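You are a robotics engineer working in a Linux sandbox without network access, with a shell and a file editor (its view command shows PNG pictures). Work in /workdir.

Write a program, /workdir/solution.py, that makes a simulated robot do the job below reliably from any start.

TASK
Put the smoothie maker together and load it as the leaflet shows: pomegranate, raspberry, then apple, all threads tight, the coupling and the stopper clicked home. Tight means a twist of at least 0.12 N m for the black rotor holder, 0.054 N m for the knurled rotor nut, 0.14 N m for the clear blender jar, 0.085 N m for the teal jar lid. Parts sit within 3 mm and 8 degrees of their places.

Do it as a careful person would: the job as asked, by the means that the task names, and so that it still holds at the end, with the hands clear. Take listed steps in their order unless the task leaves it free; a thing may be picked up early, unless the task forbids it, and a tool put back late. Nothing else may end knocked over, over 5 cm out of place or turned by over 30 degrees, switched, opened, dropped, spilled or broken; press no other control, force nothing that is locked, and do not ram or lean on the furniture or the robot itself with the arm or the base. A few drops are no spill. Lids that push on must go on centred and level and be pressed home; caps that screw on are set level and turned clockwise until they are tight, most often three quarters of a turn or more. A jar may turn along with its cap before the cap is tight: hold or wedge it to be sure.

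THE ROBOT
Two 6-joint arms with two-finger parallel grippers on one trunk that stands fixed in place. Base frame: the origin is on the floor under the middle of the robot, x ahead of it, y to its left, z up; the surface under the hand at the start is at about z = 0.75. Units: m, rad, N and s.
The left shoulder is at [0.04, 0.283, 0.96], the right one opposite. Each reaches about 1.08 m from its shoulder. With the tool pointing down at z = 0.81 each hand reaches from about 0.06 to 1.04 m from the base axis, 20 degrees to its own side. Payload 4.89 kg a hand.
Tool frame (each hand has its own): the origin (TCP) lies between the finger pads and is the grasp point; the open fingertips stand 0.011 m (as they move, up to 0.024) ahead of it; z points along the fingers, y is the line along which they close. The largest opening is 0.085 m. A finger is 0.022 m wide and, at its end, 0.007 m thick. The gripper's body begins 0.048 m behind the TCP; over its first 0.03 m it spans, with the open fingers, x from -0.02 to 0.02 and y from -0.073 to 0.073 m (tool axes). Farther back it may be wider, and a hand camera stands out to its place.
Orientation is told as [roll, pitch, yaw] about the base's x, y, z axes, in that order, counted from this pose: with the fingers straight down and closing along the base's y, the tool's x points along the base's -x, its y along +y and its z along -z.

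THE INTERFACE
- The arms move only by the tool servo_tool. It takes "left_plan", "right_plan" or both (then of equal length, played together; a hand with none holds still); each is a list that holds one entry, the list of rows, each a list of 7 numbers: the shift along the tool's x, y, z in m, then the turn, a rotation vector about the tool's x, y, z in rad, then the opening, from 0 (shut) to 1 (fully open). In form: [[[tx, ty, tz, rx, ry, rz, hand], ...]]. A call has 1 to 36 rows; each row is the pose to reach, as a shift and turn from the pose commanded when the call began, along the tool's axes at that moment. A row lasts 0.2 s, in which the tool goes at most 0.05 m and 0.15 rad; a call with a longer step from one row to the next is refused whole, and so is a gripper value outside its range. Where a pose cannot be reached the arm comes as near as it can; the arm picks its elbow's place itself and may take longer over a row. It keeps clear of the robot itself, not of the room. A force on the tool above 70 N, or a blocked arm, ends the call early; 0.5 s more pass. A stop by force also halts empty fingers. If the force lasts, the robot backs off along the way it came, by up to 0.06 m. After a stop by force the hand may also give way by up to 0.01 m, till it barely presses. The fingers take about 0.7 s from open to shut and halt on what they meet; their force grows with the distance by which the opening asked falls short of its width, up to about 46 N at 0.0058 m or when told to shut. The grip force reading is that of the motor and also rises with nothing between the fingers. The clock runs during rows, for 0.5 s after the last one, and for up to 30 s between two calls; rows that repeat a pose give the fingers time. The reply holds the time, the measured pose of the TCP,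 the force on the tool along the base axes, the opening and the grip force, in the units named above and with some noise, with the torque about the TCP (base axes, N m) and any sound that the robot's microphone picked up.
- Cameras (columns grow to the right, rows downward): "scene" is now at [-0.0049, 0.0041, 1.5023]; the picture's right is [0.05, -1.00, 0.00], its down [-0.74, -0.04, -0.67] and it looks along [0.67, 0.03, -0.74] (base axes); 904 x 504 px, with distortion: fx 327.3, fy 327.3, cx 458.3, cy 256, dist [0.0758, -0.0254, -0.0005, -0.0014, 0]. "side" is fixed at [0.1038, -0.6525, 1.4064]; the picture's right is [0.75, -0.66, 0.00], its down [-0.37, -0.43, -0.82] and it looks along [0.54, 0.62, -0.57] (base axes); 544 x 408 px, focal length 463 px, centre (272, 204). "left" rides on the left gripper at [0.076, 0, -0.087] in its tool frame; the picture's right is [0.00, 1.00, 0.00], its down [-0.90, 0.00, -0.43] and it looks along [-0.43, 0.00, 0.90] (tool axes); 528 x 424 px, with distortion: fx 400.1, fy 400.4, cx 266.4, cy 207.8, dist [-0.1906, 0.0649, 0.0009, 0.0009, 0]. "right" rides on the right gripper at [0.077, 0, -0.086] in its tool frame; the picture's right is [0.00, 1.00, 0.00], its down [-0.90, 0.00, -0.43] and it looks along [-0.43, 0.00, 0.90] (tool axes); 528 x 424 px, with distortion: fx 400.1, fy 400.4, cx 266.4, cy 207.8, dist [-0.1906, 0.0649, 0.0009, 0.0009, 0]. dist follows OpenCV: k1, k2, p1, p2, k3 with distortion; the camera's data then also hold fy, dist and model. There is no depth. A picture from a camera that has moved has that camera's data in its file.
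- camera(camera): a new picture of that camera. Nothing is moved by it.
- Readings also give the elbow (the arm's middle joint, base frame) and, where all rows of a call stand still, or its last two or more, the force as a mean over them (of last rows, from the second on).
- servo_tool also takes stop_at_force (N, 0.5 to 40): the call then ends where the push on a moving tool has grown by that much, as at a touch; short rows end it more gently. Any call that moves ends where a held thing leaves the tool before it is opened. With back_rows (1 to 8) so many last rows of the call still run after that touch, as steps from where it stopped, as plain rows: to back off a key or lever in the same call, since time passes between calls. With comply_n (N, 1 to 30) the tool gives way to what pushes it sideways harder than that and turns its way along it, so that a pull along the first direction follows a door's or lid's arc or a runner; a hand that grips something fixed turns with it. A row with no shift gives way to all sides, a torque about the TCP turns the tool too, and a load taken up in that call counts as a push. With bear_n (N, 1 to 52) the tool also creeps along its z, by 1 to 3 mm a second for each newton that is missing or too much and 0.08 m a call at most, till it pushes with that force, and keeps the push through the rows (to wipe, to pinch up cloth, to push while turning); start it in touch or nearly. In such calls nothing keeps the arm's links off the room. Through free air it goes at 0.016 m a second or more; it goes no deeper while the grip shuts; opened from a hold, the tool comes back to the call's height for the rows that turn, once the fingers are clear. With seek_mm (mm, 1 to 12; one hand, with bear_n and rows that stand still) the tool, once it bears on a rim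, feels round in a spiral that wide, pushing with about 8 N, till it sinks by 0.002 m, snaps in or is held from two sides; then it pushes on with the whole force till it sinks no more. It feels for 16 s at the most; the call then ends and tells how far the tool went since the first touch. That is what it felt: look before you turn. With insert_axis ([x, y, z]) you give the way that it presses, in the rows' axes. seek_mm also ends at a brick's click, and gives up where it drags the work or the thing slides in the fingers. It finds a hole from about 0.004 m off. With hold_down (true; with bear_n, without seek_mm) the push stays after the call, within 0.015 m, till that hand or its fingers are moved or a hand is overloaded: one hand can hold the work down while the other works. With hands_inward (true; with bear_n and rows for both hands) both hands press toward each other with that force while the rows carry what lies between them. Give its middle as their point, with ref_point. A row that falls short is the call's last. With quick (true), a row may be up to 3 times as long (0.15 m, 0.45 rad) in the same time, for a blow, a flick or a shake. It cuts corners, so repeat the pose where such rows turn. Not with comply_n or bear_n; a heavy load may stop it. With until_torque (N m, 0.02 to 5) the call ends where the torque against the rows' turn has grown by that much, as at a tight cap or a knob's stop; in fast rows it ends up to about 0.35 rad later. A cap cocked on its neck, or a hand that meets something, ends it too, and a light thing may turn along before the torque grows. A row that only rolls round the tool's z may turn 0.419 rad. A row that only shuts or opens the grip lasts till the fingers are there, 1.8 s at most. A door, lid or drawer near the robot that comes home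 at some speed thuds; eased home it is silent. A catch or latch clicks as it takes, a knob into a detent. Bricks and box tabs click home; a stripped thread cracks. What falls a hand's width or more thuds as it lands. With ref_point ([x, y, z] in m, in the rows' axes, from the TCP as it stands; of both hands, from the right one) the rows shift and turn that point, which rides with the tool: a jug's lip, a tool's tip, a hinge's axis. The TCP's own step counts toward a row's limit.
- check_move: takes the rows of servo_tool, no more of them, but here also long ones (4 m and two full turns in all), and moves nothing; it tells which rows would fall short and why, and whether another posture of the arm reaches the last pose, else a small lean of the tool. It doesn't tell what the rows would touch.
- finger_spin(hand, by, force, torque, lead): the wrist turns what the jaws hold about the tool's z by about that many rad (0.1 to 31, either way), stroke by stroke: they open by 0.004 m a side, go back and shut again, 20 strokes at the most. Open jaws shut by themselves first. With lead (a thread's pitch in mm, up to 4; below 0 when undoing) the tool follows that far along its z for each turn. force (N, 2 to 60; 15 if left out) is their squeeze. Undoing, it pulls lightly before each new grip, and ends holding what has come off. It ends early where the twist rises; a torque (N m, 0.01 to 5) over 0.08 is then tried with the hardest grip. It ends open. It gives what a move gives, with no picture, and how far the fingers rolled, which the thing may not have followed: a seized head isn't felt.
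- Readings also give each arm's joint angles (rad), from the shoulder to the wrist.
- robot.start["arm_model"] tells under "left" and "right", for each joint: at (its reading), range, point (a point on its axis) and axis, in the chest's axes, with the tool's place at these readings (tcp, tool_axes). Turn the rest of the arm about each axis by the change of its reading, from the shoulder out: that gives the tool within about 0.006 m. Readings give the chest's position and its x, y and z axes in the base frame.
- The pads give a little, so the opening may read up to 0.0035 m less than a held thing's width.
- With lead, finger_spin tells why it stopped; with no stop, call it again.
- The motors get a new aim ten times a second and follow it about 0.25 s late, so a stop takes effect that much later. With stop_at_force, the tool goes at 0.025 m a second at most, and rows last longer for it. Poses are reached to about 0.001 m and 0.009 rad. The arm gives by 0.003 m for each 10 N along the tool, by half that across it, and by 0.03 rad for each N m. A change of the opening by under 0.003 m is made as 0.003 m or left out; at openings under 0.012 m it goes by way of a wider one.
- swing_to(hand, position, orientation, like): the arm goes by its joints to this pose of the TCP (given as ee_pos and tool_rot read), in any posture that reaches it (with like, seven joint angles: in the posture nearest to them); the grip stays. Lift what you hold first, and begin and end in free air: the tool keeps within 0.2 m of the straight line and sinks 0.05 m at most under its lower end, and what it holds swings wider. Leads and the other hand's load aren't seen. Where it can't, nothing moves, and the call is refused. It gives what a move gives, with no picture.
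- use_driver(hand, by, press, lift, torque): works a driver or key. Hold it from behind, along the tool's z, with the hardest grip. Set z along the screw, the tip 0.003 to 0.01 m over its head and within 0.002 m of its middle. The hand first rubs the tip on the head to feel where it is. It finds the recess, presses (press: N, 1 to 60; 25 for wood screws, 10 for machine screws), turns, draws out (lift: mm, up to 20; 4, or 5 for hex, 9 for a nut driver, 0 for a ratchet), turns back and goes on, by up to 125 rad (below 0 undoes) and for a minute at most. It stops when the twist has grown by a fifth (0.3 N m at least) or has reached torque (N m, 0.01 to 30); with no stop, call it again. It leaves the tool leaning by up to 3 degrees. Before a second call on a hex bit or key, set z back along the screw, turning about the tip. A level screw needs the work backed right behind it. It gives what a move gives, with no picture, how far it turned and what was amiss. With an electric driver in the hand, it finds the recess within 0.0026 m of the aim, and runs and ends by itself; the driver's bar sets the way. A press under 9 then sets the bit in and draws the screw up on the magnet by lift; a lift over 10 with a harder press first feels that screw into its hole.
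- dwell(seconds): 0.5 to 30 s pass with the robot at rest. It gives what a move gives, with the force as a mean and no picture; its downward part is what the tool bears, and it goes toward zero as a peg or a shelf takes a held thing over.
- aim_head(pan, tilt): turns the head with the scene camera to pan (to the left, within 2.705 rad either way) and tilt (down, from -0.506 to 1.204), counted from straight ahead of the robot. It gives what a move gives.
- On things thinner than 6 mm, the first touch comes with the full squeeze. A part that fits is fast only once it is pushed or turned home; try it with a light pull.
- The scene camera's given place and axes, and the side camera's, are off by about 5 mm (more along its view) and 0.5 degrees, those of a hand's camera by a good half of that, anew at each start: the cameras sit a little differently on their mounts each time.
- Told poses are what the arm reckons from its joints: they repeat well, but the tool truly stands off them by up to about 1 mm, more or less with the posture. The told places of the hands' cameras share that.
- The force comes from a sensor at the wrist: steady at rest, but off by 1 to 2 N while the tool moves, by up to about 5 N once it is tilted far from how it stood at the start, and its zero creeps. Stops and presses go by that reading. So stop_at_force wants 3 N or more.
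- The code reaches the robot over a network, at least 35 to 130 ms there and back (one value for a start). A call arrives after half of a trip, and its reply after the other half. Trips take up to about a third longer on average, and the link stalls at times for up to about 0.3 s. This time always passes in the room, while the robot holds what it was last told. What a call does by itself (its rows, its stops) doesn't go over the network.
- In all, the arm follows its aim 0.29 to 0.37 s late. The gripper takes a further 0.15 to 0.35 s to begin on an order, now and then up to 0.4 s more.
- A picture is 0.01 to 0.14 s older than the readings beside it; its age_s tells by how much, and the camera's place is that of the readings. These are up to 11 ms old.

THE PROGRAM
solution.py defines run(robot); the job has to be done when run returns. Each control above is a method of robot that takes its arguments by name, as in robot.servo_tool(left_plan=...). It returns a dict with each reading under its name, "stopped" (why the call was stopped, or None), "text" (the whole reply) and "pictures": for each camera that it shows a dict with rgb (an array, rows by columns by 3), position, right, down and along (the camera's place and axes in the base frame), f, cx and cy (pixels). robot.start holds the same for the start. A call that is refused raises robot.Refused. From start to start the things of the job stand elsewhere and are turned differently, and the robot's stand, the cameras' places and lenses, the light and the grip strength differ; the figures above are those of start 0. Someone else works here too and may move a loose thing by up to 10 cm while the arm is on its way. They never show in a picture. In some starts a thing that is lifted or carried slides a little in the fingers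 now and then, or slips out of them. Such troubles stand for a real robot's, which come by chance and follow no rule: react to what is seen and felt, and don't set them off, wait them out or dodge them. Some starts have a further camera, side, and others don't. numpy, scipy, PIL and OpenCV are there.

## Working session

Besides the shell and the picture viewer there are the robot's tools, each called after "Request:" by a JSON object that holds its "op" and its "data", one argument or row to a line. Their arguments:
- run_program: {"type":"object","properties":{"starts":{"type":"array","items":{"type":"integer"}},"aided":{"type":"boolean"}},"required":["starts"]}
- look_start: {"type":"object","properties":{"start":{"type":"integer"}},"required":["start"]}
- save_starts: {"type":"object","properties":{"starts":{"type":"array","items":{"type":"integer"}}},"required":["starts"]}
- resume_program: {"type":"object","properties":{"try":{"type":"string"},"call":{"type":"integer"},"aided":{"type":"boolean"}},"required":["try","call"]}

Start 0 reads:
t: 0.0
left_ee_pos: [0.5991, 0.2061, 1.0503]
left_tool_rot: [0.0, -0.002, 0.0]
left_ft_force: [0.0, 0.0, 0.0]
left_wrist_torque: [0.0, 0.0, 0.0]
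left_gripper_width: 0.0852
left_finger_force: 0.1
left_joint angles: [0.145, 0.192, 0.0, 1.597, 1.791, 1.571, 0.145]
left_elbow: [0.1391, 0.4008, 1.3771]
right_ee_pos: [0.64, -0.2377, 1.0481]
right_tool_rot: [0.0, 0.0, 0.0]
right_ft_force: [0.0, 0.0, 0.0]
right_wrist_torque: [0.0, 0.0, 0.0]
right_gripper_width: 0.0852
right_finger_force: 0.1
right_joint angles: [0.082, 0.26, 0.0, 1.518, 1.778, 1.571, 0.082]
right_elbow: [0.168, -0.4041, 1.371]
chest position: [0.0, 0.0, 0.9599]
chest axes: [[1.0, -0.0002, 0.0], [0.0002, 1.0, 0.0], [0.0, 0.0, 1.0]]
head pan, tilt: [0.051, 0.838]
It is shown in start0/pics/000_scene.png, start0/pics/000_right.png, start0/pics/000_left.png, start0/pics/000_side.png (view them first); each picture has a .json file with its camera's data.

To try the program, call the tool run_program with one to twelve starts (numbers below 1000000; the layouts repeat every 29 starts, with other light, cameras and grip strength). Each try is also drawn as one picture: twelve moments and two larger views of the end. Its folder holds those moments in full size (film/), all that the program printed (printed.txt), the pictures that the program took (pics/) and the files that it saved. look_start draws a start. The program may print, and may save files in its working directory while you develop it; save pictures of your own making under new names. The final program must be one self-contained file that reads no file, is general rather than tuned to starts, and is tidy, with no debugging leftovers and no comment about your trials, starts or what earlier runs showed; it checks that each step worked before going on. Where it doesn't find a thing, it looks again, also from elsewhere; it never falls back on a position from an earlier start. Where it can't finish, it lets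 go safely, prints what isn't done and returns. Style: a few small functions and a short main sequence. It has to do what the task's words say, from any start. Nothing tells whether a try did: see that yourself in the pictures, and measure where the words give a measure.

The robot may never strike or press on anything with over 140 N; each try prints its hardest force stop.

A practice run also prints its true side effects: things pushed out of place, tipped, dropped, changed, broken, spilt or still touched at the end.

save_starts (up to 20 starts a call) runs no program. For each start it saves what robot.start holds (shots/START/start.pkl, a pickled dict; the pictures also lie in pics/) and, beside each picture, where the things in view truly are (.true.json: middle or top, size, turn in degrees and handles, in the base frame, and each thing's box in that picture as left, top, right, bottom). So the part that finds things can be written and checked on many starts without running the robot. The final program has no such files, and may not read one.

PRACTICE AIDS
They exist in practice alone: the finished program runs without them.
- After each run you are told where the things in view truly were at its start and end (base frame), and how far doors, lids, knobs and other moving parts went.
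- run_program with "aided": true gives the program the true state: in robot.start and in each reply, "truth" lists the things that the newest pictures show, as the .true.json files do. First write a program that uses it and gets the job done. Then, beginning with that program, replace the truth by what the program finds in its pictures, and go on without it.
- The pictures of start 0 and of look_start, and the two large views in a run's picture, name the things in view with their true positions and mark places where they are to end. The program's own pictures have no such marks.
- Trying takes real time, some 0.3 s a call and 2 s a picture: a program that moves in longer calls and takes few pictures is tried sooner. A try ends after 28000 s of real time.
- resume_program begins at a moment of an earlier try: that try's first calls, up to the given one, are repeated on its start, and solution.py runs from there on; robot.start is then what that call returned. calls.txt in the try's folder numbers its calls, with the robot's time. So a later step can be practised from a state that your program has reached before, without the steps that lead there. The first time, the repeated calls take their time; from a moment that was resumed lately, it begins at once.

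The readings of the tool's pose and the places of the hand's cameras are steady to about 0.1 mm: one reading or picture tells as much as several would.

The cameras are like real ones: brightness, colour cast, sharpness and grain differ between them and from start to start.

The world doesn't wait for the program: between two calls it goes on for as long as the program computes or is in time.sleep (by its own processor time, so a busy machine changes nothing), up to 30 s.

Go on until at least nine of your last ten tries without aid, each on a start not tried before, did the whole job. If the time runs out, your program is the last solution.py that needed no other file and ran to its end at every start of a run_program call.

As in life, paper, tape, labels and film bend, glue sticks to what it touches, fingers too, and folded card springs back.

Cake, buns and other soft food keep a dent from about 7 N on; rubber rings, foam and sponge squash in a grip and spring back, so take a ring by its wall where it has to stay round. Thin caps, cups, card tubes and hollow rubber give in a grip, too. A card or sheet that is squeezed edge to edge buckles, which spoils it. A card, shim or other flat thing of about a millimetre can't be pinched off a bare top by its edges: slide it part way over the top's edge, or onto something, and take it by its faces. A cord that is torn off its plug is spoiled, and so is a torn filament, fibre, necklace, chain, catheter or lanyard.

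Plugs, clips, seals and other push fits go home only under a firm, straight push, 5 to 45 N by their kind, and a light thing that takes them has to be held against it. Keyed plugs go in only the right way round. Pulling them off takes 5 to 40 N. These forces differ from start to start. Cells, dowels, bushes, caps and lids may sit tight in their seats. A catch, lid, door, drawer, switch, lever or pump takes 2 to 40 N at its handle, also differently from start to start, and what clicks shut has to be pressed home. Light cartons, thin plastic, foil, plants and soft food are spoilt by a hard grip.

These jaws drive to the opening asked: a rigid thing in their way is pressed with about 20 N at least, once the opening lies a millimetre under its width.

```bash
cd /workdir; ls -laR . | head -50; for f in start0/pics/*.json; do echo $f; cat $f; echo; done; nproc; free -g; python3 -c "import cv2, scipy, numpy; print(cv2.__version__, scipy.__version__, numpy.__version__)"
```

```text
.:
total 16
drwxr-xr-x  4 agent agent 4096 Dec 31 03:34 .
drwxr-xr-x 22 root  root  4096 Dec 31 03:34 ..
drwxr-xr-x  2 agent agent 4096 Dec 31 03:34 pics
drwxr-xr-x  3 agent agent 4096 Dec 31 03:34 start0

./pics:
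total 8
drwxr-xr-x 2 agent agent 4096 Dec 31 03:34 .
drwxr-xr-x 4 agent agent 4096 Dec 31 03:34 ..

./start0:
total 12
drwxr-xr-x 3 agent agent 4096 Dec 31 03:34 .
drwxr-xr-x 4 agent agent 4096 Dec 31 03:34 ..
drwxr-xr-x 2 agent agent 4096 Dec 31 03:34 pics

./start0/pics:
total 1604
drwxr-xr-x 2 agent agent   4096 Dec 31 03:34 .
drwxr-xr-x 3 agent agent   4096 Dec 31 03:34 ..
-rw-r--r-- 1 agent agent    271 Jan  1  1970 000_left.json
-rw-r--r-- 1 agent agent 272106 Jan  1  1970 000_left.png
-rw-r--r-- 1 agent agent    275 Jan  1  1970 000_right.json
-rw-r--r-- 1 agent agent 368181 Jan  1  1970 000_right.png
-rw-r--r-- 1 agent agent    277 Jan  1  1970 000_scene.json
-rw-r--r-- 1 agent agent 609155 Jan  1  1970 000_scene.png
-rw-r--r-- 1 agent agent    198 Jan  1  1970 000_side.json
-rw-r--r-- 1 agent agent 363235 Jan  1  1970 000_side.png
start0/pics/000_left.json
{"position": [0.5231, 0.2062, 1.1364], "right": [-0.0011, 1.0, -0.0006], "down": [0.9025, 0.0013, 0.4306], "along": [0.4306, -0.0, -0.9025], "f": 400.1, "cx": 266.4, "cy": 207.8, "fy": 400.4, "dist": [-0.1906, 0.0649, 0.0009, 0.0009, 0], "model": "radial", "age_s": 0.02}
start0/pics/000_right.json
{"position": [0.5619, -0.2381, 1.1344], "right": [-0.0005, 1.0, -0.0007], "down": [0.9031, 0.0007, 0.4294], "along": [0.4294, -0.0004, -0.9031], "f": 400.1, "cx": 266.4, "cy": 207.8, "fy": 400.4, "dist": [-0.1906, 0.0649, 0.0009, 0.0009, 0], "model": "radial", "age_s": 0.04}
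start0/pics/000_scene.json
{"position": [-0.0049, 0.0041, 1.5023], "right": [0.0508, -0.9987, 0.0], "down": [-0.742, -0.0377, -0.6694], "along": [0.6685, 0.034, -0.7429], "f": 327.3, "cx": 458.3, "cy": 256.0, "fy": 327.3, "dist": [0.0758, -0.0254, -0.0005, -0.0014, 0], "model": "radial", "age_s": 0.046}
start0/pics/000_side.json
{"position": [0.1038, -0.6525, 1.4064], "right": [0.7504, -0.661, 0.0], "down": [-0.3746, -0.4254, -0.8238], "along": [0.5445, 0.6182, -0.5668], "f": 463.1, "cx": 272.0, "cy": 204.0, "age_s": 0.031}
2
               total        used        free      shared  buff/cache   available
Mem:               3           0           3           0           0           3
Swap:              0           0           0
4.12.0 1.16.1 2.3.5
```

View /workdir/start0/pics/000_scene.png

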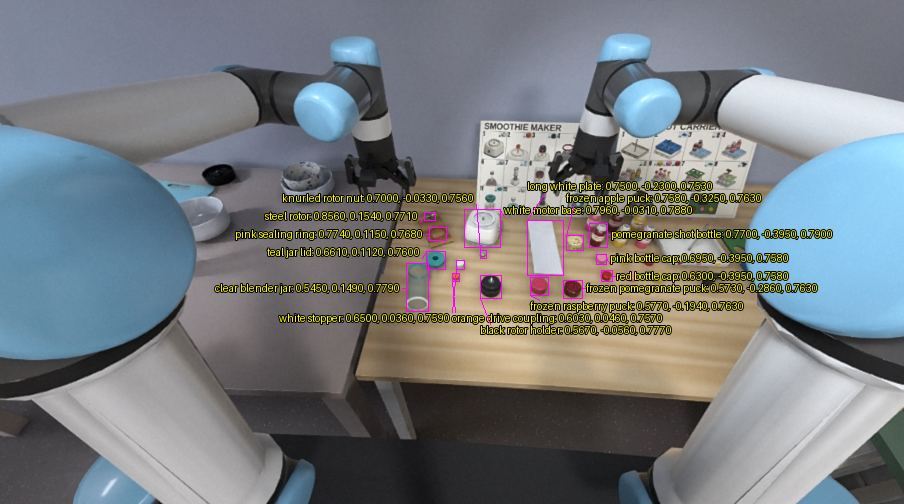

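View /workdir/start0/pics/000_right.png

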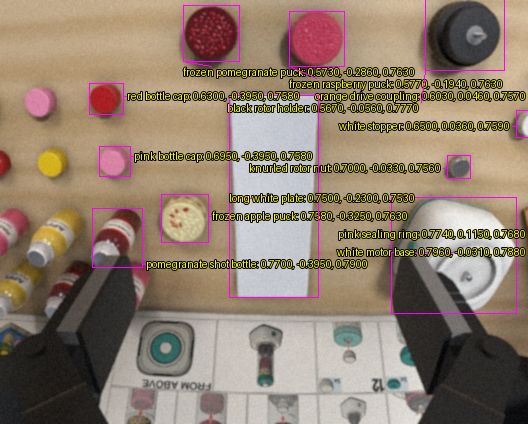

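View /workdir/start0/pics/000_left.png

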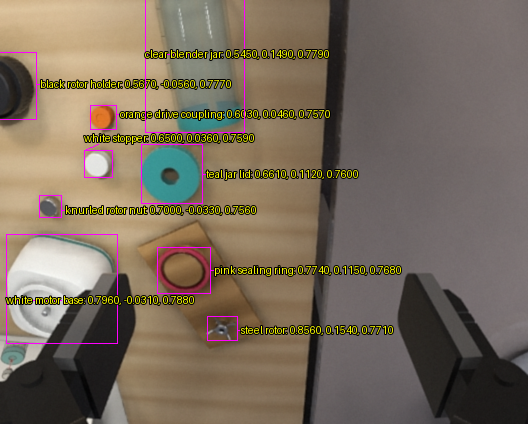

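View /workdir/start0/pics/000_side.png

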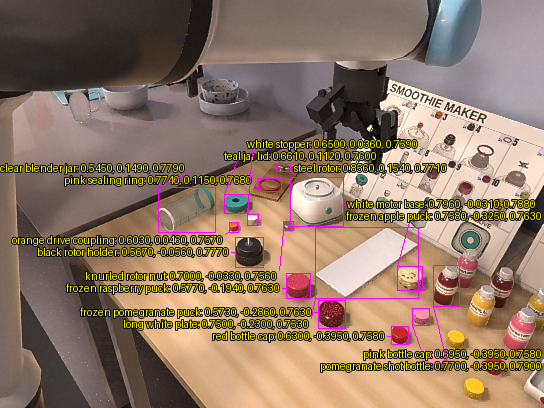

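Request:
{"op": "save_starts", "data": {
  "starts": [0,1,2,3,4,5,6,7,8,9,10,11,12,13,14]
}}

```text
shots/0: start.pkl, pics/000_scene.true.json, pics/000_right.true.json, pics/000_left.true.json, pics/000_side.true.json
shots/1: start.pkl, pics/000_scene.true.json, pics/000_right.true.json, pics/000_left.true.json, pics/000_side.true.json
shots/2: start.pkl, pics/000_scene.true.json, pics/000_right.true.json, pics/000_left.true.json, pics/000_side.true.json
shots/3: start.pkl, pics/000_scene.true.json, pics/000_right.true.json, pics/000_left.true.json, pics/000_side.true.json
shots/4: start.pkl, pics/000_scene.true.json, pics/000_right.true.json, pics/000_left.true.json, pics/000_side.true.json
shots/5: start.pkl, pics/000_scene.true.json, pics/000_right.true.json, pics/000_left.true.json, pics/000_side.true.json
shots/6: start.pkl, pics/000_scene.true.json, pics/000_right.true.json, pics/000_left.true.json, pics/000_side.true.json
shots/7: start.pkl, pics/000_scene.true.json, pics/000_right.true.json, pics/000_left.true.json, pics/000_side.true.json
shots/8: start.pkl, pics/000_scene.true.json, pics/000_right.true.json, pics/000_left.true.json, pics/000_side.true.json
shots/9: start.pkl, pics/000_scene.true.json, pics/000_right.true.json, pics/000_left.true.json, pics/000_side.true.json
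shots/10: start.pkl, pics/000_scene.true.json, pics/000_right.true.json, pics/000_left.true.json, pics/000_side.true.json
shots/11: start.pkl, pics/000_scene.true.json, pics/000_right.true.json, pics/000_left.true.json, pics/000_side.true.json
shots/12: start.pkl, pics/000_scene.true.json, pics/000_right.true.json, pics/000_left.true.json, pics/000_side.true.json
shots/13: start.pkl, pics/000_scene.true.json, pics/000_right.true.json, pics/000_left.true.json, pics/000_side.true.json
shots/14: start.pkl, pics/000_scene.true.json, pics/000_right.true.json, pics/000_left.true.json, pics/000_side.true.json
```

```bash
cd /workdir; ls -R shots | head -40; cat shots/0/pics/*scene.true.json
```

```text
shots:
0
1
10
11
12
13
14
2
3
4
5
6
7
8
9

shots/0:
pics
start.pkl

shots/0/pics:
000_left.json
000_left.png
000_left.true.json
000_right.json
000_right.png
000_right.true.json
000_scene.json
000_scene.png
000_scene.true.json
000_side.json
000_side.png
000_side.true.json

shots/1:
pics
start.pkl

shots/1/pics:
{"time_s": 0.0, "things": [{"name": "white motor base", "centre": [0.796, -0.031, 0.788], "size": [0.11, 0.11, 0.076], "yaw": -14.0, "tilt": 0, "foot_top_z": [0.75, 0.826], "box": [464, 209, 500, 247]}, {"name": "pink sealing ring", "centre": [0.774, 0.115, 0.768], "size": [0.059, 0.059, 0.005], "yaw": -65.0, "tilt": 0, "foot_top_z": [0.766, 0.771], "box": [429, 227, 446, 240]}, {"name": "steel rotor", "centre": [0.856, 0.154, 0.771], "size": [0.04, 0.04, 0.01], "yaw": -65.0, "tilt": 0, "foot_top_z": [0.766, 0.776], "box": [424, 212, 435, 220]}, {"name": "frozen pomegranate puck", "centre": [0.573, -0.286, 0.763], "size": [0.046, 0.046, 0.026], "yaw": -83.0, "tilt": 0, "foot_top_z": [0.75, 0.776], "box": [563, 280, 582, 298]}, {"name": "frozen raspberry puck", "centre": [0.577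, -0.194, 0.763], "size": [0.046, 0.046, 0.026], "yaw": 115.0, "tilt": 0, "foot_top_z": [0.75, 0.776], "box": [530, 277, 548, 295]}, {"name": "frozen apple puck", "centre": [0.758, -0.325, 0.763], "size": [0.046, 0.046, 0.026], "yaw": -37.0, "tilt": 0, "foot_top_z": [0.75, 0.776], "box": [566, 235, 583, 250]}, {"name": "orange drive coupling", "centre": [0.603, 0.046, 0.757], "size": [0.021, 0.021, 0.014], "yaw": 169.0, "tilt": 0, "foot_top_z": [0.75, 0.764], "box": [452, 273, 459, 281]}, {"name": "black rotor holder", "centre": [0.567, -0.056, 0.777], "size": [0.059, 0.059, 0.055], "yaw": -66.0, "tilt": 0, "foot_top_z": [0.75, 0.805], "box": [480, 275, 501, 298]}, {"name": "knurled rotor nut", "centre": [0.7, -0.033, 0.756], "size": [0.021, 0.021, 0.012], "yaw": 110.0, "tilt": 0, "foot_top_z": [0.75, 0.762], "box": [480, 250, 486, 258]}, {"name": "clear blender jar", "centre": [0.545, 0.149, 0.779], "size": [0.059, 0.059, 0.122], "yaw": -173.0, "tilt": 90, "foot_top_z": [0.75, 0.809], "box": [406, 263, 428, 311]}, {"name": "teal jar lid", "centre": [0.661, 0.112, 0.76], "size": [0.059, 0.059, 0.021], "yaw": 171.0, "tilt": 0, "foot_top_z": [0.75, 0.771], "box": [426, 251, 445, 269]}, {"name": "white stopper", "centre": [0.65, 0.036, 0.759], "size": [0.025, 0.025, 0.018], "yaw": -17.0, "tilt": 0, "foot_top_z": [0.75, 0.768], "box": [456, 260, 464, 269]}, {"name": "long white plate", "centre": [0.75, -0.23, 0.753], "size": [0.085, 0.24, 0.007], "yaw": -90.0, "tilt": 0, "foot_top_z": [0.75, 0.757], "box": [527, 220, 563, 275]}, {"name": "red bottle cap", "centre": [0.63, -0.395, 0.758], "size": [0.028, 0.028, 0.016], "yaw": -90.0, "tilt": 0, "foot_top_z": [0.75, 0.766], "box": [601, 270, 612, 281]}, {"name": "pink bottle cap", "centre": [0.695, -0.395, 0.758], "size": [0.028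, 0.028, 0.016], "yaw": -90.0, "tilt": 0, "foot_top_z": [0.75, 0.766], "box": [596, 254, 606, 264]}, {"name": "pomegranate shot bottle", "centre": [0.77, -0.395, 0.79], "size": [0.036, 0.036, 0.08], "yaw": -90.0, "tilt": 0, "foot_top_z": [0.75, 0.83], "box": [589, 223, 607, 247]}]}
```

Request:
{"op": "save_starts", "data": {
  "starts": [15,16,17,18,19,20,21,22,23,24,25,26,27,28]
}}

```text
shots/15: start.pkl, pics/000_scene.true.json, pics/000_right.true.json, pics/000_left.true.json, pics/000_side.true.json
shots/16: start.pkl, pics/000_scene.true.json, pics/000_right.true.json, pics/000_left.true.json, pics/000_side.true.json
shots/17: start.pkl, pics/000_scene.true.json, pics/000_right.true.json, pics/000_left.true.json, pics/000_side.true.json
shots/18: start.pkl, pics/000_scene.true.json, pics/000_right.true.json, pics/000_left.true.json, pics/000_side.true.json
shots/19: start.pkl, pics/000_scene.true.json, pics/000_right.true.json, pics/000_left.true.json, pics/000_side.true.json
shots/20: start.pkl, pics/000_scene.true.json, pics/000_right.true.json, pics/000_left.true.json, pics/000_side.true.json
shots/21: start.pkl, pics/000_scene.true.json, pics/000_right.true.json, pics/000_left.true.json, pics/000_side.true.json
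shots/22: start.pkl, pics/000_scene.true.json, pics/000_right.true.json, pics/000_left.true.json, pics/000_side.true.json
shots/23: start.pkl, pics/000_scene.true.json, pics/000_right.true.json, pics/000_left.true.json, pics/000_side.true.json
shots/24: start.pkl, pics/000_scene.true.json, pics/000_right.true.json, pics/000_left.true.json, pics/000_side.true.json
shots/25: start.pkl, pics/000_scene.true.json, pics/000_right.true.json, pics/000_left.true.json, pics/000_side.true.json
shots/26: start.pkl, pics/000_scene.true.json, pics/000_right.true.json, pics/000_left.true.json, pics/000_side.true.json
shots/27: start.pkl, pics/000_scene.true.json, pics/000_right.true.json, pics/000_left.true.json, pics/000_side.true.json
shots/28: start.pkl, pics/000_scene.true.json, pics/000_right.true.json, pics/000_left.true.json, pics/000_side.true.json
```

```bash
cd /workdir; cat > lay.py <<'E'
import json,glob,pickle,numpy as np
names=None
for s in range(29):
    T={}
    for f in glob.glob(f'shots/{s}/pics/*.true.json'):
        for t in json.load(open(f))['things']: T[t['name']]=t
    st=pickle.load(open(f'shots/{s}/start.pkl','rb'))
    print(s, list(st['pictures'].keys()), np.round(st['left_ee_pos'],2), np.round(st['right_ee_pos'],2))
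    print('   ', ' | '.join(f"{k.split()[-1] if 'puck' not in k else k.split()[1]} {t['centre'][0]:.2f},{t['centre'][1]:.2f},{t['centre'][2]:.3f} y{t['yaw']:.0f}" + (f" t{t['tilt']}" if t['tilt'] else '') for k,t in T.items() if 'bottle' not in k))
E
sleep 1; python3 lay.py; python3 -c "
import pickle
st=pickle.load(open('/workdir/shots/0/start.pkl','rb'))
for k,v in st.items():
    if k!='pictures': print(k,v)
"
```

```text
0 ['scene', 'right', 'left', 'side'] [0.6  0.21 1.05] [ 0.64 -0.24  1.05]
    base 0.80,-0.03,0.788 y-14 | ring 0.77,0.12,0.768 y-65 | rotor 0.86,0.15,0.771 y-65 | pomegranate 0.57,-0.29,0.763 y-83 | raspberry 0.58,-0.19,0.763 y115 | apple 0.76,-0.33,0.763 y-37 | coupling 0.60,0.05,0.757 y169 | holder 0.57,-0.06,0.777 y-66 | nut 0.70,-0.03,0.756 y110 | jar 0.55,0.15,0.779 y-173 t90 | lid 0.66,0.11,0.760 y171 | stopper 0.65,0.04,0.759 y-17 | plate 0.75,-0.23,0.753 y-90
1 ['scene', 'right', 'left', 'side'] [0.63 0.29 1.04] [ 0.5  -0.26  1.08]
    base 0.82,-0.03,0.788 y82 | ring 0.80,0.19,0.768 y-91 | rotor 0.89,0.19,0.771 y-91 | pomegranate 0.71,-0.28,0.763 y20 | raspberry 0.70,0.05,0.763 y-45 | apple 0.82,-0.14,0.770 y101 | coupling 0.96,0.21,0.757 y146 | holder 0.81,0.08,0.777 y-87 | nut 0.71,-0.09,0.756 y-50 | jar 0.61,0.03,0.779 y151 t90 | lid 0.70,0.14,0.760 y-101 | stopper 0.57,0.17,0.759 y163 | board 0.84,0.19,0.760 y-91
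2 ['scene', 'right', 'left', 'side'] [0.57 0.2  1.08] [ 0.62 -0.29  1.08]
    base 0.83,-0.04,0.788 y-3 | ring 0.81,0.24,0.768 y-101 | rotor 0.90,0.22,0.771 y-101 | pomegranate 0.60,-0.20,0.763 y-94 | raspberry 0.87,-0.26,0.770 y104 | apple 0.89,0.12,0.763 y126 | coupling 0.58,0.01,0.757 y-179 | holder 0.59,0.23,0.777 y103 | nut 0.71,-0.05,0.756 y-34 | jar 0.69,0.10,0.779 y150 t90 | lid 0.57,0.11,0.760 y-99 | stopper 0.67,-0.06,0.759 y89
3 ['scene', 'right', 'left', 'side'] [0.58 0.21 1.09] [ 0.51 -0.22  1.11]
    base 0.77,-0.00,0.788 y-91 | ring 0.81,0.22,0.768 y-99 | rotor 0.91,0.21,0.771 y-99 | pomegranate 0.90,-0.23,0.763 y11 | raspberry 0.60,-0.04,0.763 y-103 | apple 0.75,-0.15,0.770 y-109 | coupling 0.73,0.20,0.757 y-37 | holder 0.53,0.16,0.777 y-57 | nut 0.86,0.14,0.756 y39 | jar 0.91,0.04,0.779 y-94 t90 | lid 0.64,0.10,0.760 y-128 | stopper 0.77,0.12,0.759 y159 | board 0.86,0.22,0.760 y-99
4 ['scene', 'right', 'left', 'side'] [0.64 0.26 1.01] [ 0.69 -0.36  1.04]
    base 0.84,0.05,0.788 y-91 | ring 0.82,0.33,0.768 y-106 | rotor 0.91,0.30,0.771 y-106 | pomegranate 0.83,-0.16,0.763 y-149 | raspberry 0.93,-0.16,0.763 y10 | apple 0.63,0.04,0.763 y106 | coupling 0.74,0.04,0.757 y87 | holder 0.92,0.18,0.777 y-96 | nut 0.68,0.11,0.756 y8 | jar 0.96,0.05,0.779 y-110 t90 | lid 0.67,0.21,0.760 y-75 | stopper 0.84,0.15,0.759 y-133
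5 ['scene', 'right', 'left', 'side'] [0.54 0.13 1.07] [ 0.63 -0.29  1.02]
    base 0.84,-0.06,0.788 y81 | ring 0.85,0.20,0.768 y-74 | rotor 0.94,0.22,0.771 y-74 | pomegranate 0.87,-0.27,0.770 y154 | raspberry 0.90,-0.19,0.769 y172 t18 | apple 0.64,-0.10,0.763 y41 | coupling 0.72,-0.04,0.757 y-128 | holder 0.62,0.06,0.777 y-25 | nut 0.93,-0.09,0.756 y-127 | jar 0.91,0.07,0.779 y144 t90 | lid 0.63,0.18,0.760 y-105 | stopper 0.73,0.08,0.759 y-140 | plate 0.79,-0.21,0.753 y-102
6 ['scene', 'right', 'left', 'side'] [0.5  0.25 1.06] [ 0.55 -0.1   1.06]
    base 0.78,0.02,0.788 y-91 | ring 0.80,0.26,0.768 y-91 | rotor 0.89,0.26,0.771 y-91 | pomegranate 0.64,-0.04,0.763 y-29 | raspberry 0.90,-0.19,0.768 y-77 t16 | apple 0.87,-0.11,0.770 y168 | coupling 0.99,0.27,0.757 y-61 | holder 0.88,0.16,0.777 y0 | nut 0.61,-0.16,0.756 y59 | jar 0.58,0.26,0.779 y37 t90 | lid 0.60,0.04,0.760 y107 | stopper 0.90,-0.03,0.759 y91 | plate 0.80,-0.14,0.753 y-91
7 ['scene', 'right', 'left', 'side'] [0.65 0.3  1.05] [ 0.6  -0.23  1.06]
    base 0.71,0.11,0.788 y164 | ring 0.93,0.23,0.768 y-100 | rotor 1.02,0.21,0.771 y-100 | pomegranate 0.93,-0.27,0.763 y-99 | raspberry 0.96,-0.05,0.763 y-126 | apple 0.78,-0.05,0.763 y75 | coupling 0.74,0.01,0.757 y-179 | holder 0.93,0.08,0.777 y-103 | nut 0.68,-0.13,0.756 y-158 | jar 0.82,0.28,0.779 y156 t90 | lid 0.67,-0.04,0.760 y-14 | stopper 0.86,-0.10,0.759 y69
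8 ['scene', 'right', 'left', 'side'] [0.55 0.09 1.09] [ 0.6  -0.33  1.01]
    base 0.60,-0.17,0.788 y-88 | ring 0.89,0.09,0.768 y-92 | rotor 0.98,0.09,0.771 y-92 | pomegranate 0.94,-0.32,0.770 y-137 | raspberry 0.84,-0.38,0.767 y146 t11 | apple 0.66,0.07,0.763 y155 | coupling 0.99,0.18,0.757 y-177 | holder 0.76,-0.10,0.777 y-88 | nut 0.86,-0.08,0.756 y14 | jar 0.92,-0.16,0.779 y86 t90 | lid 0.76,0.09,0.760 y26 | stopper 0.82,-0.16,0.759 y133 | plate 0.85,-0.31,0.753 y-73
9 ['scene', 'right', 'left', 'side'] [0.61 0.22 1.1 ] [ 0.55 -0.24  1.03]
    base 0.71,-0.03,0.788 y-92 | ring 0.74,0.24,0.768 y-82 | rotor 0.83,0.25,0.771 y-82 | pomegranate 0.72,-0.24,0.770 y23 | raspberry 0.80,-0.23,0.770 y-71 | apple 0.84,-0.02,0.763 y9 | coupling 0.50,0.15,0.757 y45 | holder 0.74,0.10,0.777 y-94 | nut 0.62,0.02,0.756 y1 | jar 0.97,0.15,0.779 y28 t90 | lid 0.51,-0.11,0.760 y-123 | stopper 0.60,0.09,0.759 y-121 | plate 0.71,-0.22,0.753 y-80
10 ['scene', 'right', 'left', 'side'] [0.61 0.28 1.1 ] [ 0.66 -0.35  1.07]
    base 0.69,-0.10,0.788 y85 | ring 0.72,0.15,0.768 y-80 | rotor 0.81,0.17,0.771 y-80 | pomegranate 0.86,-0.12,0.763 y121 | raspberry 0.55,-0.03,0.763 y-135 | apple 0.51,-0.17,0.763 y28 | coupling 0.59,0.19,0.757 y88 | holder 0.83,0.00,0.777 y14 | nut 0.57,0.14,0.756 y90 | jar 0.94,0.13,0.779 y-62 t90 | lid 0.68,0.02,0.760 y-83 | stopper 0.58,-0.26,0.759 y-13
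11 ['scene', 'right', 'left', 'side'] [0.63 0.15 1.07] [ 0.67 -0.43  1.08]
    base 0.72,-0.12,0.788 y-91 | ring 0.78,0.10,0.768 y-91 | rotor 0.87,0.09,0.771 y-91 | pomegranate 0.70,-0.22,0.768 y-70 t15 | raspberry 0.66,0.01,0.763 y94 | apple 0.81,-0.37,0.763 y-139 | coupling 0.95,0.14,0.757 y-61 | holder 0.60,0.16,0.777 y168 | nut 0.74,-0.00,0.756 y-102 | jar 0.86,-0.10,0.779 y-113 t90 | lid 0.57,-0.00,0.760 y151 | stopper 0.55,-0.18,0.759 y-142
12 ['scene', 'right', 'left', 'side'] [0.58 0.25 1.11] [ 0.54 -0.33  1.03]
    base 0.80,-0.09,0.788 y-103 | ring 0.78,0.14,0.768 y-92 | rotor 0.88,0.14,0.771 y-92 | pomegranate 0.69,-0.32,0.763 y-134 | raspberry 0.81,-0.23,0.770 y-32 | apple 0.92,-0.07,0.763 y-105 | coupling 0.69,0.12,0.757 y-78 | holder 0.64,-0.09,0.777 y55 | nut 0.68,0.22,0.756 y-89 | jar 1.02,0.13,0.779 y-109 t90 | lid 0.59,0.17,0.760 y41 | stopper 0.69,0.01,0.759 y-163
13 ['scene', 'right', 'left', 'side'] [0.56 0.25 1.12] [ 0.68 -0.4   1.07]
    base 0.75,-0.08,0.788 y-87 | ring 0.74,0.17,0.768 y-96 | rotor 0.83,0.16,0.771 y-96 | pomegranate 0.83,-0.20,0.770 y-115 | raspberry 0.78,-0.33,0.763 y108 | apple 0.60,-0.19,0.763 y-67 | coupling 0.86,-0.00,0.757 y-79 | holder 0.56,0.09,0.777 y-7 | nut 0.61,-0.05,0.756 y-105 | jar 0.79,0.06,0.779 y-6 t90 | lid 0.52,-0.05,0.760 y65 | stopper 0.85,-0.12,0.759 y63
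14 ['scene', 'right', 'left', 'side'] [0.64 0.19 1.03] [ 0.54 -0.38  1.1 ]
    base 0.77,-0.16,0.788 y-89 | ring 0.75,0.09,0.768 y-92 | rotor 0.84,0.09,0.771 y-92 | pomegranate 0.61,-0.11,0.763 y156 | raspberry 0.79,-0.36,0.770 y-88 | apple 0.87,-0.11,0.763 y-54 | coupling 0.67,-0.10,0.757 y-101 | holder 0.79,-0.01,0.777 y-88 | nut 1.04,0.04,0.756 y80 | jar 0.89,-0.03,0.811 y-88 | lid 0.82,0.20,0.760 y79 | stopper 0.58,-0.03,0.759 y173 | board 0.79,0.09,0.760 y-92
15 ['scene', 'right', 'left', 'side'] [0.51 0.23 1.1 ] [ 0.65 -0.27  1.1 ]
    base 0.79,-0.04,0.788 y95 | ring 0.89,0.21,0.768 y-121 | rotor 0.97,0.16,0.771 y-121 | pomegranate 0.85,-0.16,0.770 y-147 | raspberry 0.80,-0.27,0.763 y-97 | apple 0.68,-0.07,0.763 y-165 | coupling 0.58,0.09,0.757 y15 | holder 0.69,0.17,0.777 y-175 | nut 0.91,-0.09,0.756 y-73 | jar 0.90,0.03,0.779 y170 t90 | lid 0.56,-0.01,0.760 y130 | stopper 0.71,0.27,0.759 y-173
16 ['scene', 'right', 'left', 'side'] [0.67 0.35 1.08] [ 0.54 -0.16  1.11]
    base 0.78,0.05,0.788 y176 | ring 0.76,0.31,0.768 y-88 | rotor 0.85,0.32,0.771 y-88 | pomegranate 0.77,-0.16,0.763 y141 | raspberry 0.88,0.04,0.763 y-29 | apple 0.83,-0.07,0.770 y89 | coupling 0.59,0.07,0.757 y66 | holder 0.89,0.18,0.777 y-179 | nut 0.65,0.19,0.756 y171 | jar 0.62,0.36,0.779 y-57 t90 | lid 0.97,0.32,0.760 y-4 | stopper 0.67,0.08,0.759 y35 | board 0.81,0.31,0.760 y-88
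17 ['scene', 'right', 'left', 'side'] [0.59 0.36 1.09] [ 0.62 -0.22  1.06]
    base 0.79,0.02,0.788 y-90 | ring 0.78,0.25,0.768 y-88 | rotor 0.87,0.25,0.771 y-88 | pomegranate 0.64,0.07,0.763 y-109 | raspberry 0.89,-0.08,0.770 y-70 | apple 0.59,-0.07,0.763 y113 | coupling 0.66,-0.01,0.757 y-133 | holder 0.57,0.19,0.777 y85 | nut 0.66,0.24,0.756 y-30 | jar 0.75,0.15,0.779 y-180 t90 | lid 0.89,0.14,0.760 y-48 | stopper 0.85,-0.23,0.759 y142
18 ['scene', 'right', 'left', 'side'] [0.69 0.36 1.06] [ 0.52 -0.22  1.09]
    base 0.77,0.02,0.788 y0 | ring 0.61,0.16,0.768 y-90 | rotor 0.71,0.16,0.771 y-90 | pomegranate 0.77,-0.09,0.763 y-144 | raspberry 0.60,0.00,0.763 y-80 | apple 0.68,-0.11,0.763 y154 | coupling 0.58,-0.12,0.757 y-135 | holder 0.50,0.11,0.777 y-13 | nut 0.66,-0.04,0.756 y45 | jar 0.90,0.13,0.779 y-92 t90 | lid 0.46,0.01,0.760 y-89 | stopper 0.51,-0.07,0.759 y47 | board 0.66,0.16,0.760 y-90 | plate 0.70,-0.23,0.753 y-90
19 ['scene', 'right', 'left', 'side'] [0.72 0.37 1.03] [ 0.58 -0.29  1.05]
    base 0.78,-0.09,0.788 y-85 | ring 0.79,0.14,0.768 y-87 | rotor 0.88,0.14,0.771 y-87 | pomegranate 0.66,-0.05,0.763 y7 | raspberry 0.83,-0.32,0.763 y102 | apple 0.74,-0.18,0.769 y-79 t20 | coupling 0.65,0.17,0.757 y21 | holder 0.87,0.04,0.777 y-70 | nut 0.90,-0.07,0.756 y-151 | jar 1.00,0.17,0.779 y87 t90 | lid 0.56,-0.04,0.760 y179 | stopper 0.60,-0.26,0.759 y112
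20 ['scene', 'right', 'left', 'side'] [0.51 0.22 1.11] [ 0.6  -0.28  1.07]
    base 0.51,0.02,0.788 y-174 | ring 0.71,0.13,0.768 y-108 | rotor 0.79,0.10,0.771 y-108 | pomegranate 0.63,-0.21,0.770 y-129 | raspberry 0.87,-0.20,0.763 y81 | apple 0.63,-0.38,0.763 y-124 | coupling 0.57,0.12,0.757 y-123 | holder 0.58,-0.12,0.777 y-114 | nut 0.86,-0.04,0.756 y127 | jar 0.72,-0.02,0.779 y-107 t90 | lid 0.83,-0.12,0.760 y-89 | stopper 0.76,-0.13,0.759 y-43 | plate 0.70,-0.25,0.753 y-103
21 ['scene', 'right', 'left', 'side'] [0.57 0.37 1.11] [ 0.6  -0.19  1.04]
    base 0.71,0.11,0.788 y79 | ring 0.84,0.18,0.768 y-94 | rotor 0.93,0.18,0.771 y-94 | pomegranate 0.88,-0.09,0.768 y93 t16 | raspberry 0.77,-0.25,0.763 y-95 | apple 0.66,-0.19,0.763 y157 | coupling 0.67,0.24,0.757 y21 | holder 1.07,0.18,0.777 y-24 | nut 0.95,0.26,0.756 y-161 | jar 0.88,0.01,0.779 y-164 t90 | lid 0.75,-0.03,0.760 y138 | stopper 0.96,-0.26,0.759 y-24 | plate 0.86,-0.14,0.753 y-91
22 ['scene', 'right', 'left', 'side'] [0.61 0.23 1.1 ] [ 0.53 -0.17  1.08]
    base 0.65,0.14,0.788 y-83 | ring 0.80,0.29,0.768 y-99 | rotor 0.89,0.28,0.771 y-99 | pomegranate 0.87,-0.21,0.767 y171 t11 | raspberry 0.60,-0.07,0.763 y100 | apple 0.74,-0.12,0.770 y-100 | coupling 0.79,-0.04,0.757 y-153 | holder 0.88,0.00,0.777 y-176 | nut 0.80,0.13,0.756 y94 | jar 0.90,0.13,0.779 y41 t90 | lid 0.64,0.31,0.760 y61 | stopper 0.63,-0.15,0.759 y-101 | board 0.84,0.29,0.760 y-99
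23 ['scene', 'right', 'left', 'side'] [0.69 0.4  1.04] [ 0.69 -0.28  1.05]
    base 0.81,-0.00,0.788 y-70 | ring 0.83,0.25,0.768 y-91 | rotor 0.92,0.25,0.771 y-91 | pomegranate 0.68,0.08,0.763 y94 | raspberry 0.93,-0.01,0.763 y100 | apple 0.66,-0.14,0.763 y-105 | coupling 0.91,0.11,0.757 y-20 | holder 0.83,0.13,0.777 y-45 | nut 0.82,-0.25,0.756 y-92 | jar 1.07,0.25,0.779 y60 t90 | lid 0.65,0.27,0.760 y-122 | stopper 0.74,0.14,0.759 y104
24 ['scene', 'right', 'left', 'side'] [0.52 0.32 1.1 ] [ 0.59 -0.22  1.09]
    base 0.82,-0.01,0.788 y-95 | ring 0.77,0.22,0.768 y-103 | rotor 0.85,0.20,0.771 y-103 | pomegranate 0.59,-0.11,0.763 y-113 | raspberry 0.85,0.11,0.763 y-88 | apple 0.65,-0.02,0.763 y-99 | coupling 0.97,0.23,0.757 y153 | holder 0.97,0.30,0.777 y-14 | nut 0.72,-0.01,0.756 y-29 | jar 0.64,0.23,0.779 y95 t90 | lid 0.65,0.09,0.760 y169 | stopper 0.71,-0.06,0.759 y-90
25 ['scene', 'right', 'left', 'side'] [0.67 0.22 1.06] [ 0.55 -0.27  1.02]
    base 0.65,-0.06,0.788 y-105 | ring 0.68,0.19,0.768 y-104 | rotor 0.76,0.16,0.771 y-104 | pomegranate 0.77,-0.21,0.770 y-169 | raspberry 0.53,-0.29,0.763 y100 | apple 0.78,0.06,0.763 y15 | coupling 0.52,-0.06,0.757 y-139 | holder 0.44,0.06,0.777 y106 | nut 0.53,0.03,0.756 y35 | jar 0.94,0.14,0.779 y-134 t90 | lid 0.51,-0.14,0.760 y72 | stopper 0.82,-0.12,0.759 y37 | board 0.72,0.17,0.760 y-104
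26 ['scene', 'right', 'left', 'side'] [0.56 0.06 1.1 ] [ 0.47 -0.39  1.08]
    base 0.74,-0.08,0.788 y-85 | ring 0.85,0.13,0.768 y-102 | rotor 0.94,0.11,0.771 y-102 | pomegranate 0.67,-0.38,0.763 y65 | raspberry 0.76,-0.37,0.763 y137 | apple 0.54,-0.22,0.763 y-4 | coupling 0.62,-0.10,0.757 y123 | holder 0.67,0.05,0.777 y-27 | nut 0.84,0.02,0.756 y3 | jar 0.87,-0.07,0.779 y58 t90 | lid 0.71,0.16,0.760 y97 | stopper 0.88,-0.17,0.759 y-129
27 ['scene', 'right', 'left', 'side'] [0.64 0.18 1.07] [ 0.57 -0.35  1.06]
    base 0.68,-0.02,0.788 y167 | ring 0.88,0.13,0.768 y-108 | rotor 0.97,0.10,0.771 y-108 | pomegranate 0.92,-0.32,0.763 y-83 | raspberry 0.73,-0.31,0.763 y61 | apple 0.71,-0.19,0.770 y110 | coupling 0.73,-0.12,0.757 y-159 | holder 0.83,-0.05,0.777 y-93 | nut 0.78,0.21,0.756 y-172 | jar 0.94,-0.06,0.779 y83 t90 | lid 0.60,0.13,0.760 y14 | stopper 0.86,-0.34,0.759 y179
28 ['scene', 'right', 'left', 'side'] [0.67 0.2  1.03] [ 0.66 -0.35  1.06]
    base 0.86,-0.05,0.788 y-35 | ring 0.80,0.21,0.768 y-95 | rotor 0.89,0.20,0.771 y-95 | pomegranate 0.83,-0.28,0.763 y25 | raspberry 0.65,-0.26,0.763 y-175 | apple 0.66,-0.18,0.767 y77 t11 | coupling 0.61,-0.07,0.757 y-45 | holder 0.67,0.21,0.777 y-137 | nut 0.62,-0.12,0.756 y75 | jar 0.66,0.05,0.779 y-74 t90 | lid 0.83,0.10,0.760 y-73 | stopper 0.72,-0.07,0.759 y106
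stopped None
text t: 0.0
left_ee_pos: [0.5991, 0.2061, 1.0503]
left_tool_rot: [0.0, -0.002, 0.0]
left_ft_force: [0.0, 0.0, 0.0]
left_wrist_torque: [0.0, 0.0, 0.0]
left_gripper_width: 0.0852
left_finger_force: 0.1
left_joint angles: [0.145, 0.192, 0.0, 1.597, 1.791, 1.571, 0.145]
left_elbow: [0.1391, 0.4008, 1.3771]
right_ee_pos: [0.64, -0.2377, 1.0481]
right_tool_rot: [0.0, 0.0, 0.0]
right_ft_force: [0.0, 0.0, 0.0]
right_wrist_torque: [0.0, 0.0, 0.0]
right_gripper_width: 0.0852
right_finger_force: 0.1
right_joint angles: [0.082, 0.26, 0.0, 1.518, 1.778, 1.571, 0.082]
right_elbow: [0.168, -0.4041, 1.371]
chest position: [0.0, 0.0, 0.9599]
chest axes: [[1.0, -0.0002, 0.0], [0.0002, 1.0, 0.0], [0.0, 0.0, 1.0]]
head pan, tilt: [0.051, 0.838]
t 0.0
left_ee_pos [0.5991, 0.2061, 1.0503]
left_tool_rot [0.0, -0.002, 0.0]
left_ft_force [0.0, 0.0, 0.0]
left_wrist_torque [0.0, 0.0, 0.0]
left_gripper_width 0.0852
left_finger_force 0.1
left_joint angles [0.145, 0.192, 0.0, 1.597, 1.791, 1.571, 0.145]
left_elbow [0.1391, 0.4008, 1.3771]
right_ee_pos [0.64, -0.2377, 1.0481]
right_tool_rot [0.0, 0.0, 0.0]
right_ft_force [0.0, 0.0, 0.0]
right_wrist_torque [0.0, 0.0, 0.0]
right_gripper_width 0.0852
right_finger_force 0.1
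right_joint angles [0.082, 0.26, 0.0, 1.518, 1.778, 1.571, 0.082]
right_elbow [0.168, -0.4041, 1.371]
chest position [0.0, 0.0, 0.9599]
chest axes [[1.0, -0.0002, 0.0], [0.0002, 1.0, 0.0], [0.0, 0.0, 1.0]]
head pan, tilt [0.051, 0.838]
arm_model {'left': {'at': [0.14451, 0.19234, 0.0, 1.59767, 1.79158, 1.57115, 0.14556], 'range': [[-2.96706, 2.96706], [-1.65806, 1.95477], [0.0, 0.0], [0.03491, 2.86234], [-1.15192, 4.76475], [-2.96706, 2.96706], [-3.05433, 3.05433]], 'point': [[0.06, 0.42, 0.0], [0.0401, 0.2834, 0.0], [0.0401, 0.2834, 0.0], [0.1394, 0.4014, 0.4172], [0.518, 0.3462, 0.332], [0.4997, 0.2206, 0.332], [0.5988, 0.2062, 0.2321]], 'axis': [[0.0, 0.0, -1.0], [0.1441, 0.9896, 0.0], [0.0, 0.0, 0.0], [0.1441, 0.9896, 0.0], [-0.1441, -0.9896, 0.0], [0.9896, -0.1441, 0.0017], [-0.0017, -0.0001, 1.0]], 'slides': [False, False, False, False, False, False, False], 'tcp': [0.5991, 0.2062, 0.0901], 'tool_axes': [[-1.0, -0.001, -0.0017], [-0.001, 1.0, 0.0001], [0.0017, 0.0001, -1.0]]}, 'right': {'at': [0.08238, 0.26023, 0.0, 1.51756, 1.77832, 1.57097, 0.08221], 'range': [[-2.96706, 2.96706], [-1.65806, 1.95477], [0.0, 0.0], [0.03491, 2.86234], [-1.15192, 4.76475], [-2.96706, 2.96706], [-3.05433, 3.05433]], 'point': [[0.06, -0.42, 0.0], [0.0486, -0.2825, 0.0], [0.0486, -0.2825, 0.0], [0.1684, -0.404, 0.4107], [0.5507, -0.3724, 0.3301], [0.5403, -0.2459, 0.3301], [0.64, -0.2376, 0.2302]], 'axis': [[0.0, 0.0, 1.0], [-0.0823, 0.9966, 0.0], [0.0, 0.0, 0.0], [-0.0823, 0.9966, 0.0], [0.0823, -0.9966, 0.0], [-0.9966, -0.0823, -0.0005], [0.0005, -0.0001, -1.0]], 'slides': [False, False, False, False, False, False, False], 'tcp': [0.64, -0.2376, 0.0881], 'tool_axes': [[-1.0, -0.0003, -0.0005], [-0.0003, 1.0, -0.0001], [0.0005, -0.0001, -1.0]]}}
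```

```bash
cd /workdir; mkdir -p v; python3 -c "
import cv2,numpy as np
for k in range(0,30,6):
    ims=[]
    for s in range(k,min(k+6,29)):
        im=cv2.imread(f'shots/{s}/pics/000_scene.png')[100:380,300:720]
        im=cv2.resize(im,None,fx=1.6,fy=1.6,interpolation=cv2.INTER_CUBIC)
        cv2.putText(im,str(s),(10,30),0,1,(0,255,255),2)
        ims.append(im)
    while len(ims)<6: ims.append(ims[0]*0)
    cv2.imwrite(f'v/m{k}.png',np.vstack([np.hstack(ims[i:i+2]) for i in (0,2,4)]))
"
```

```text
(no output)
```

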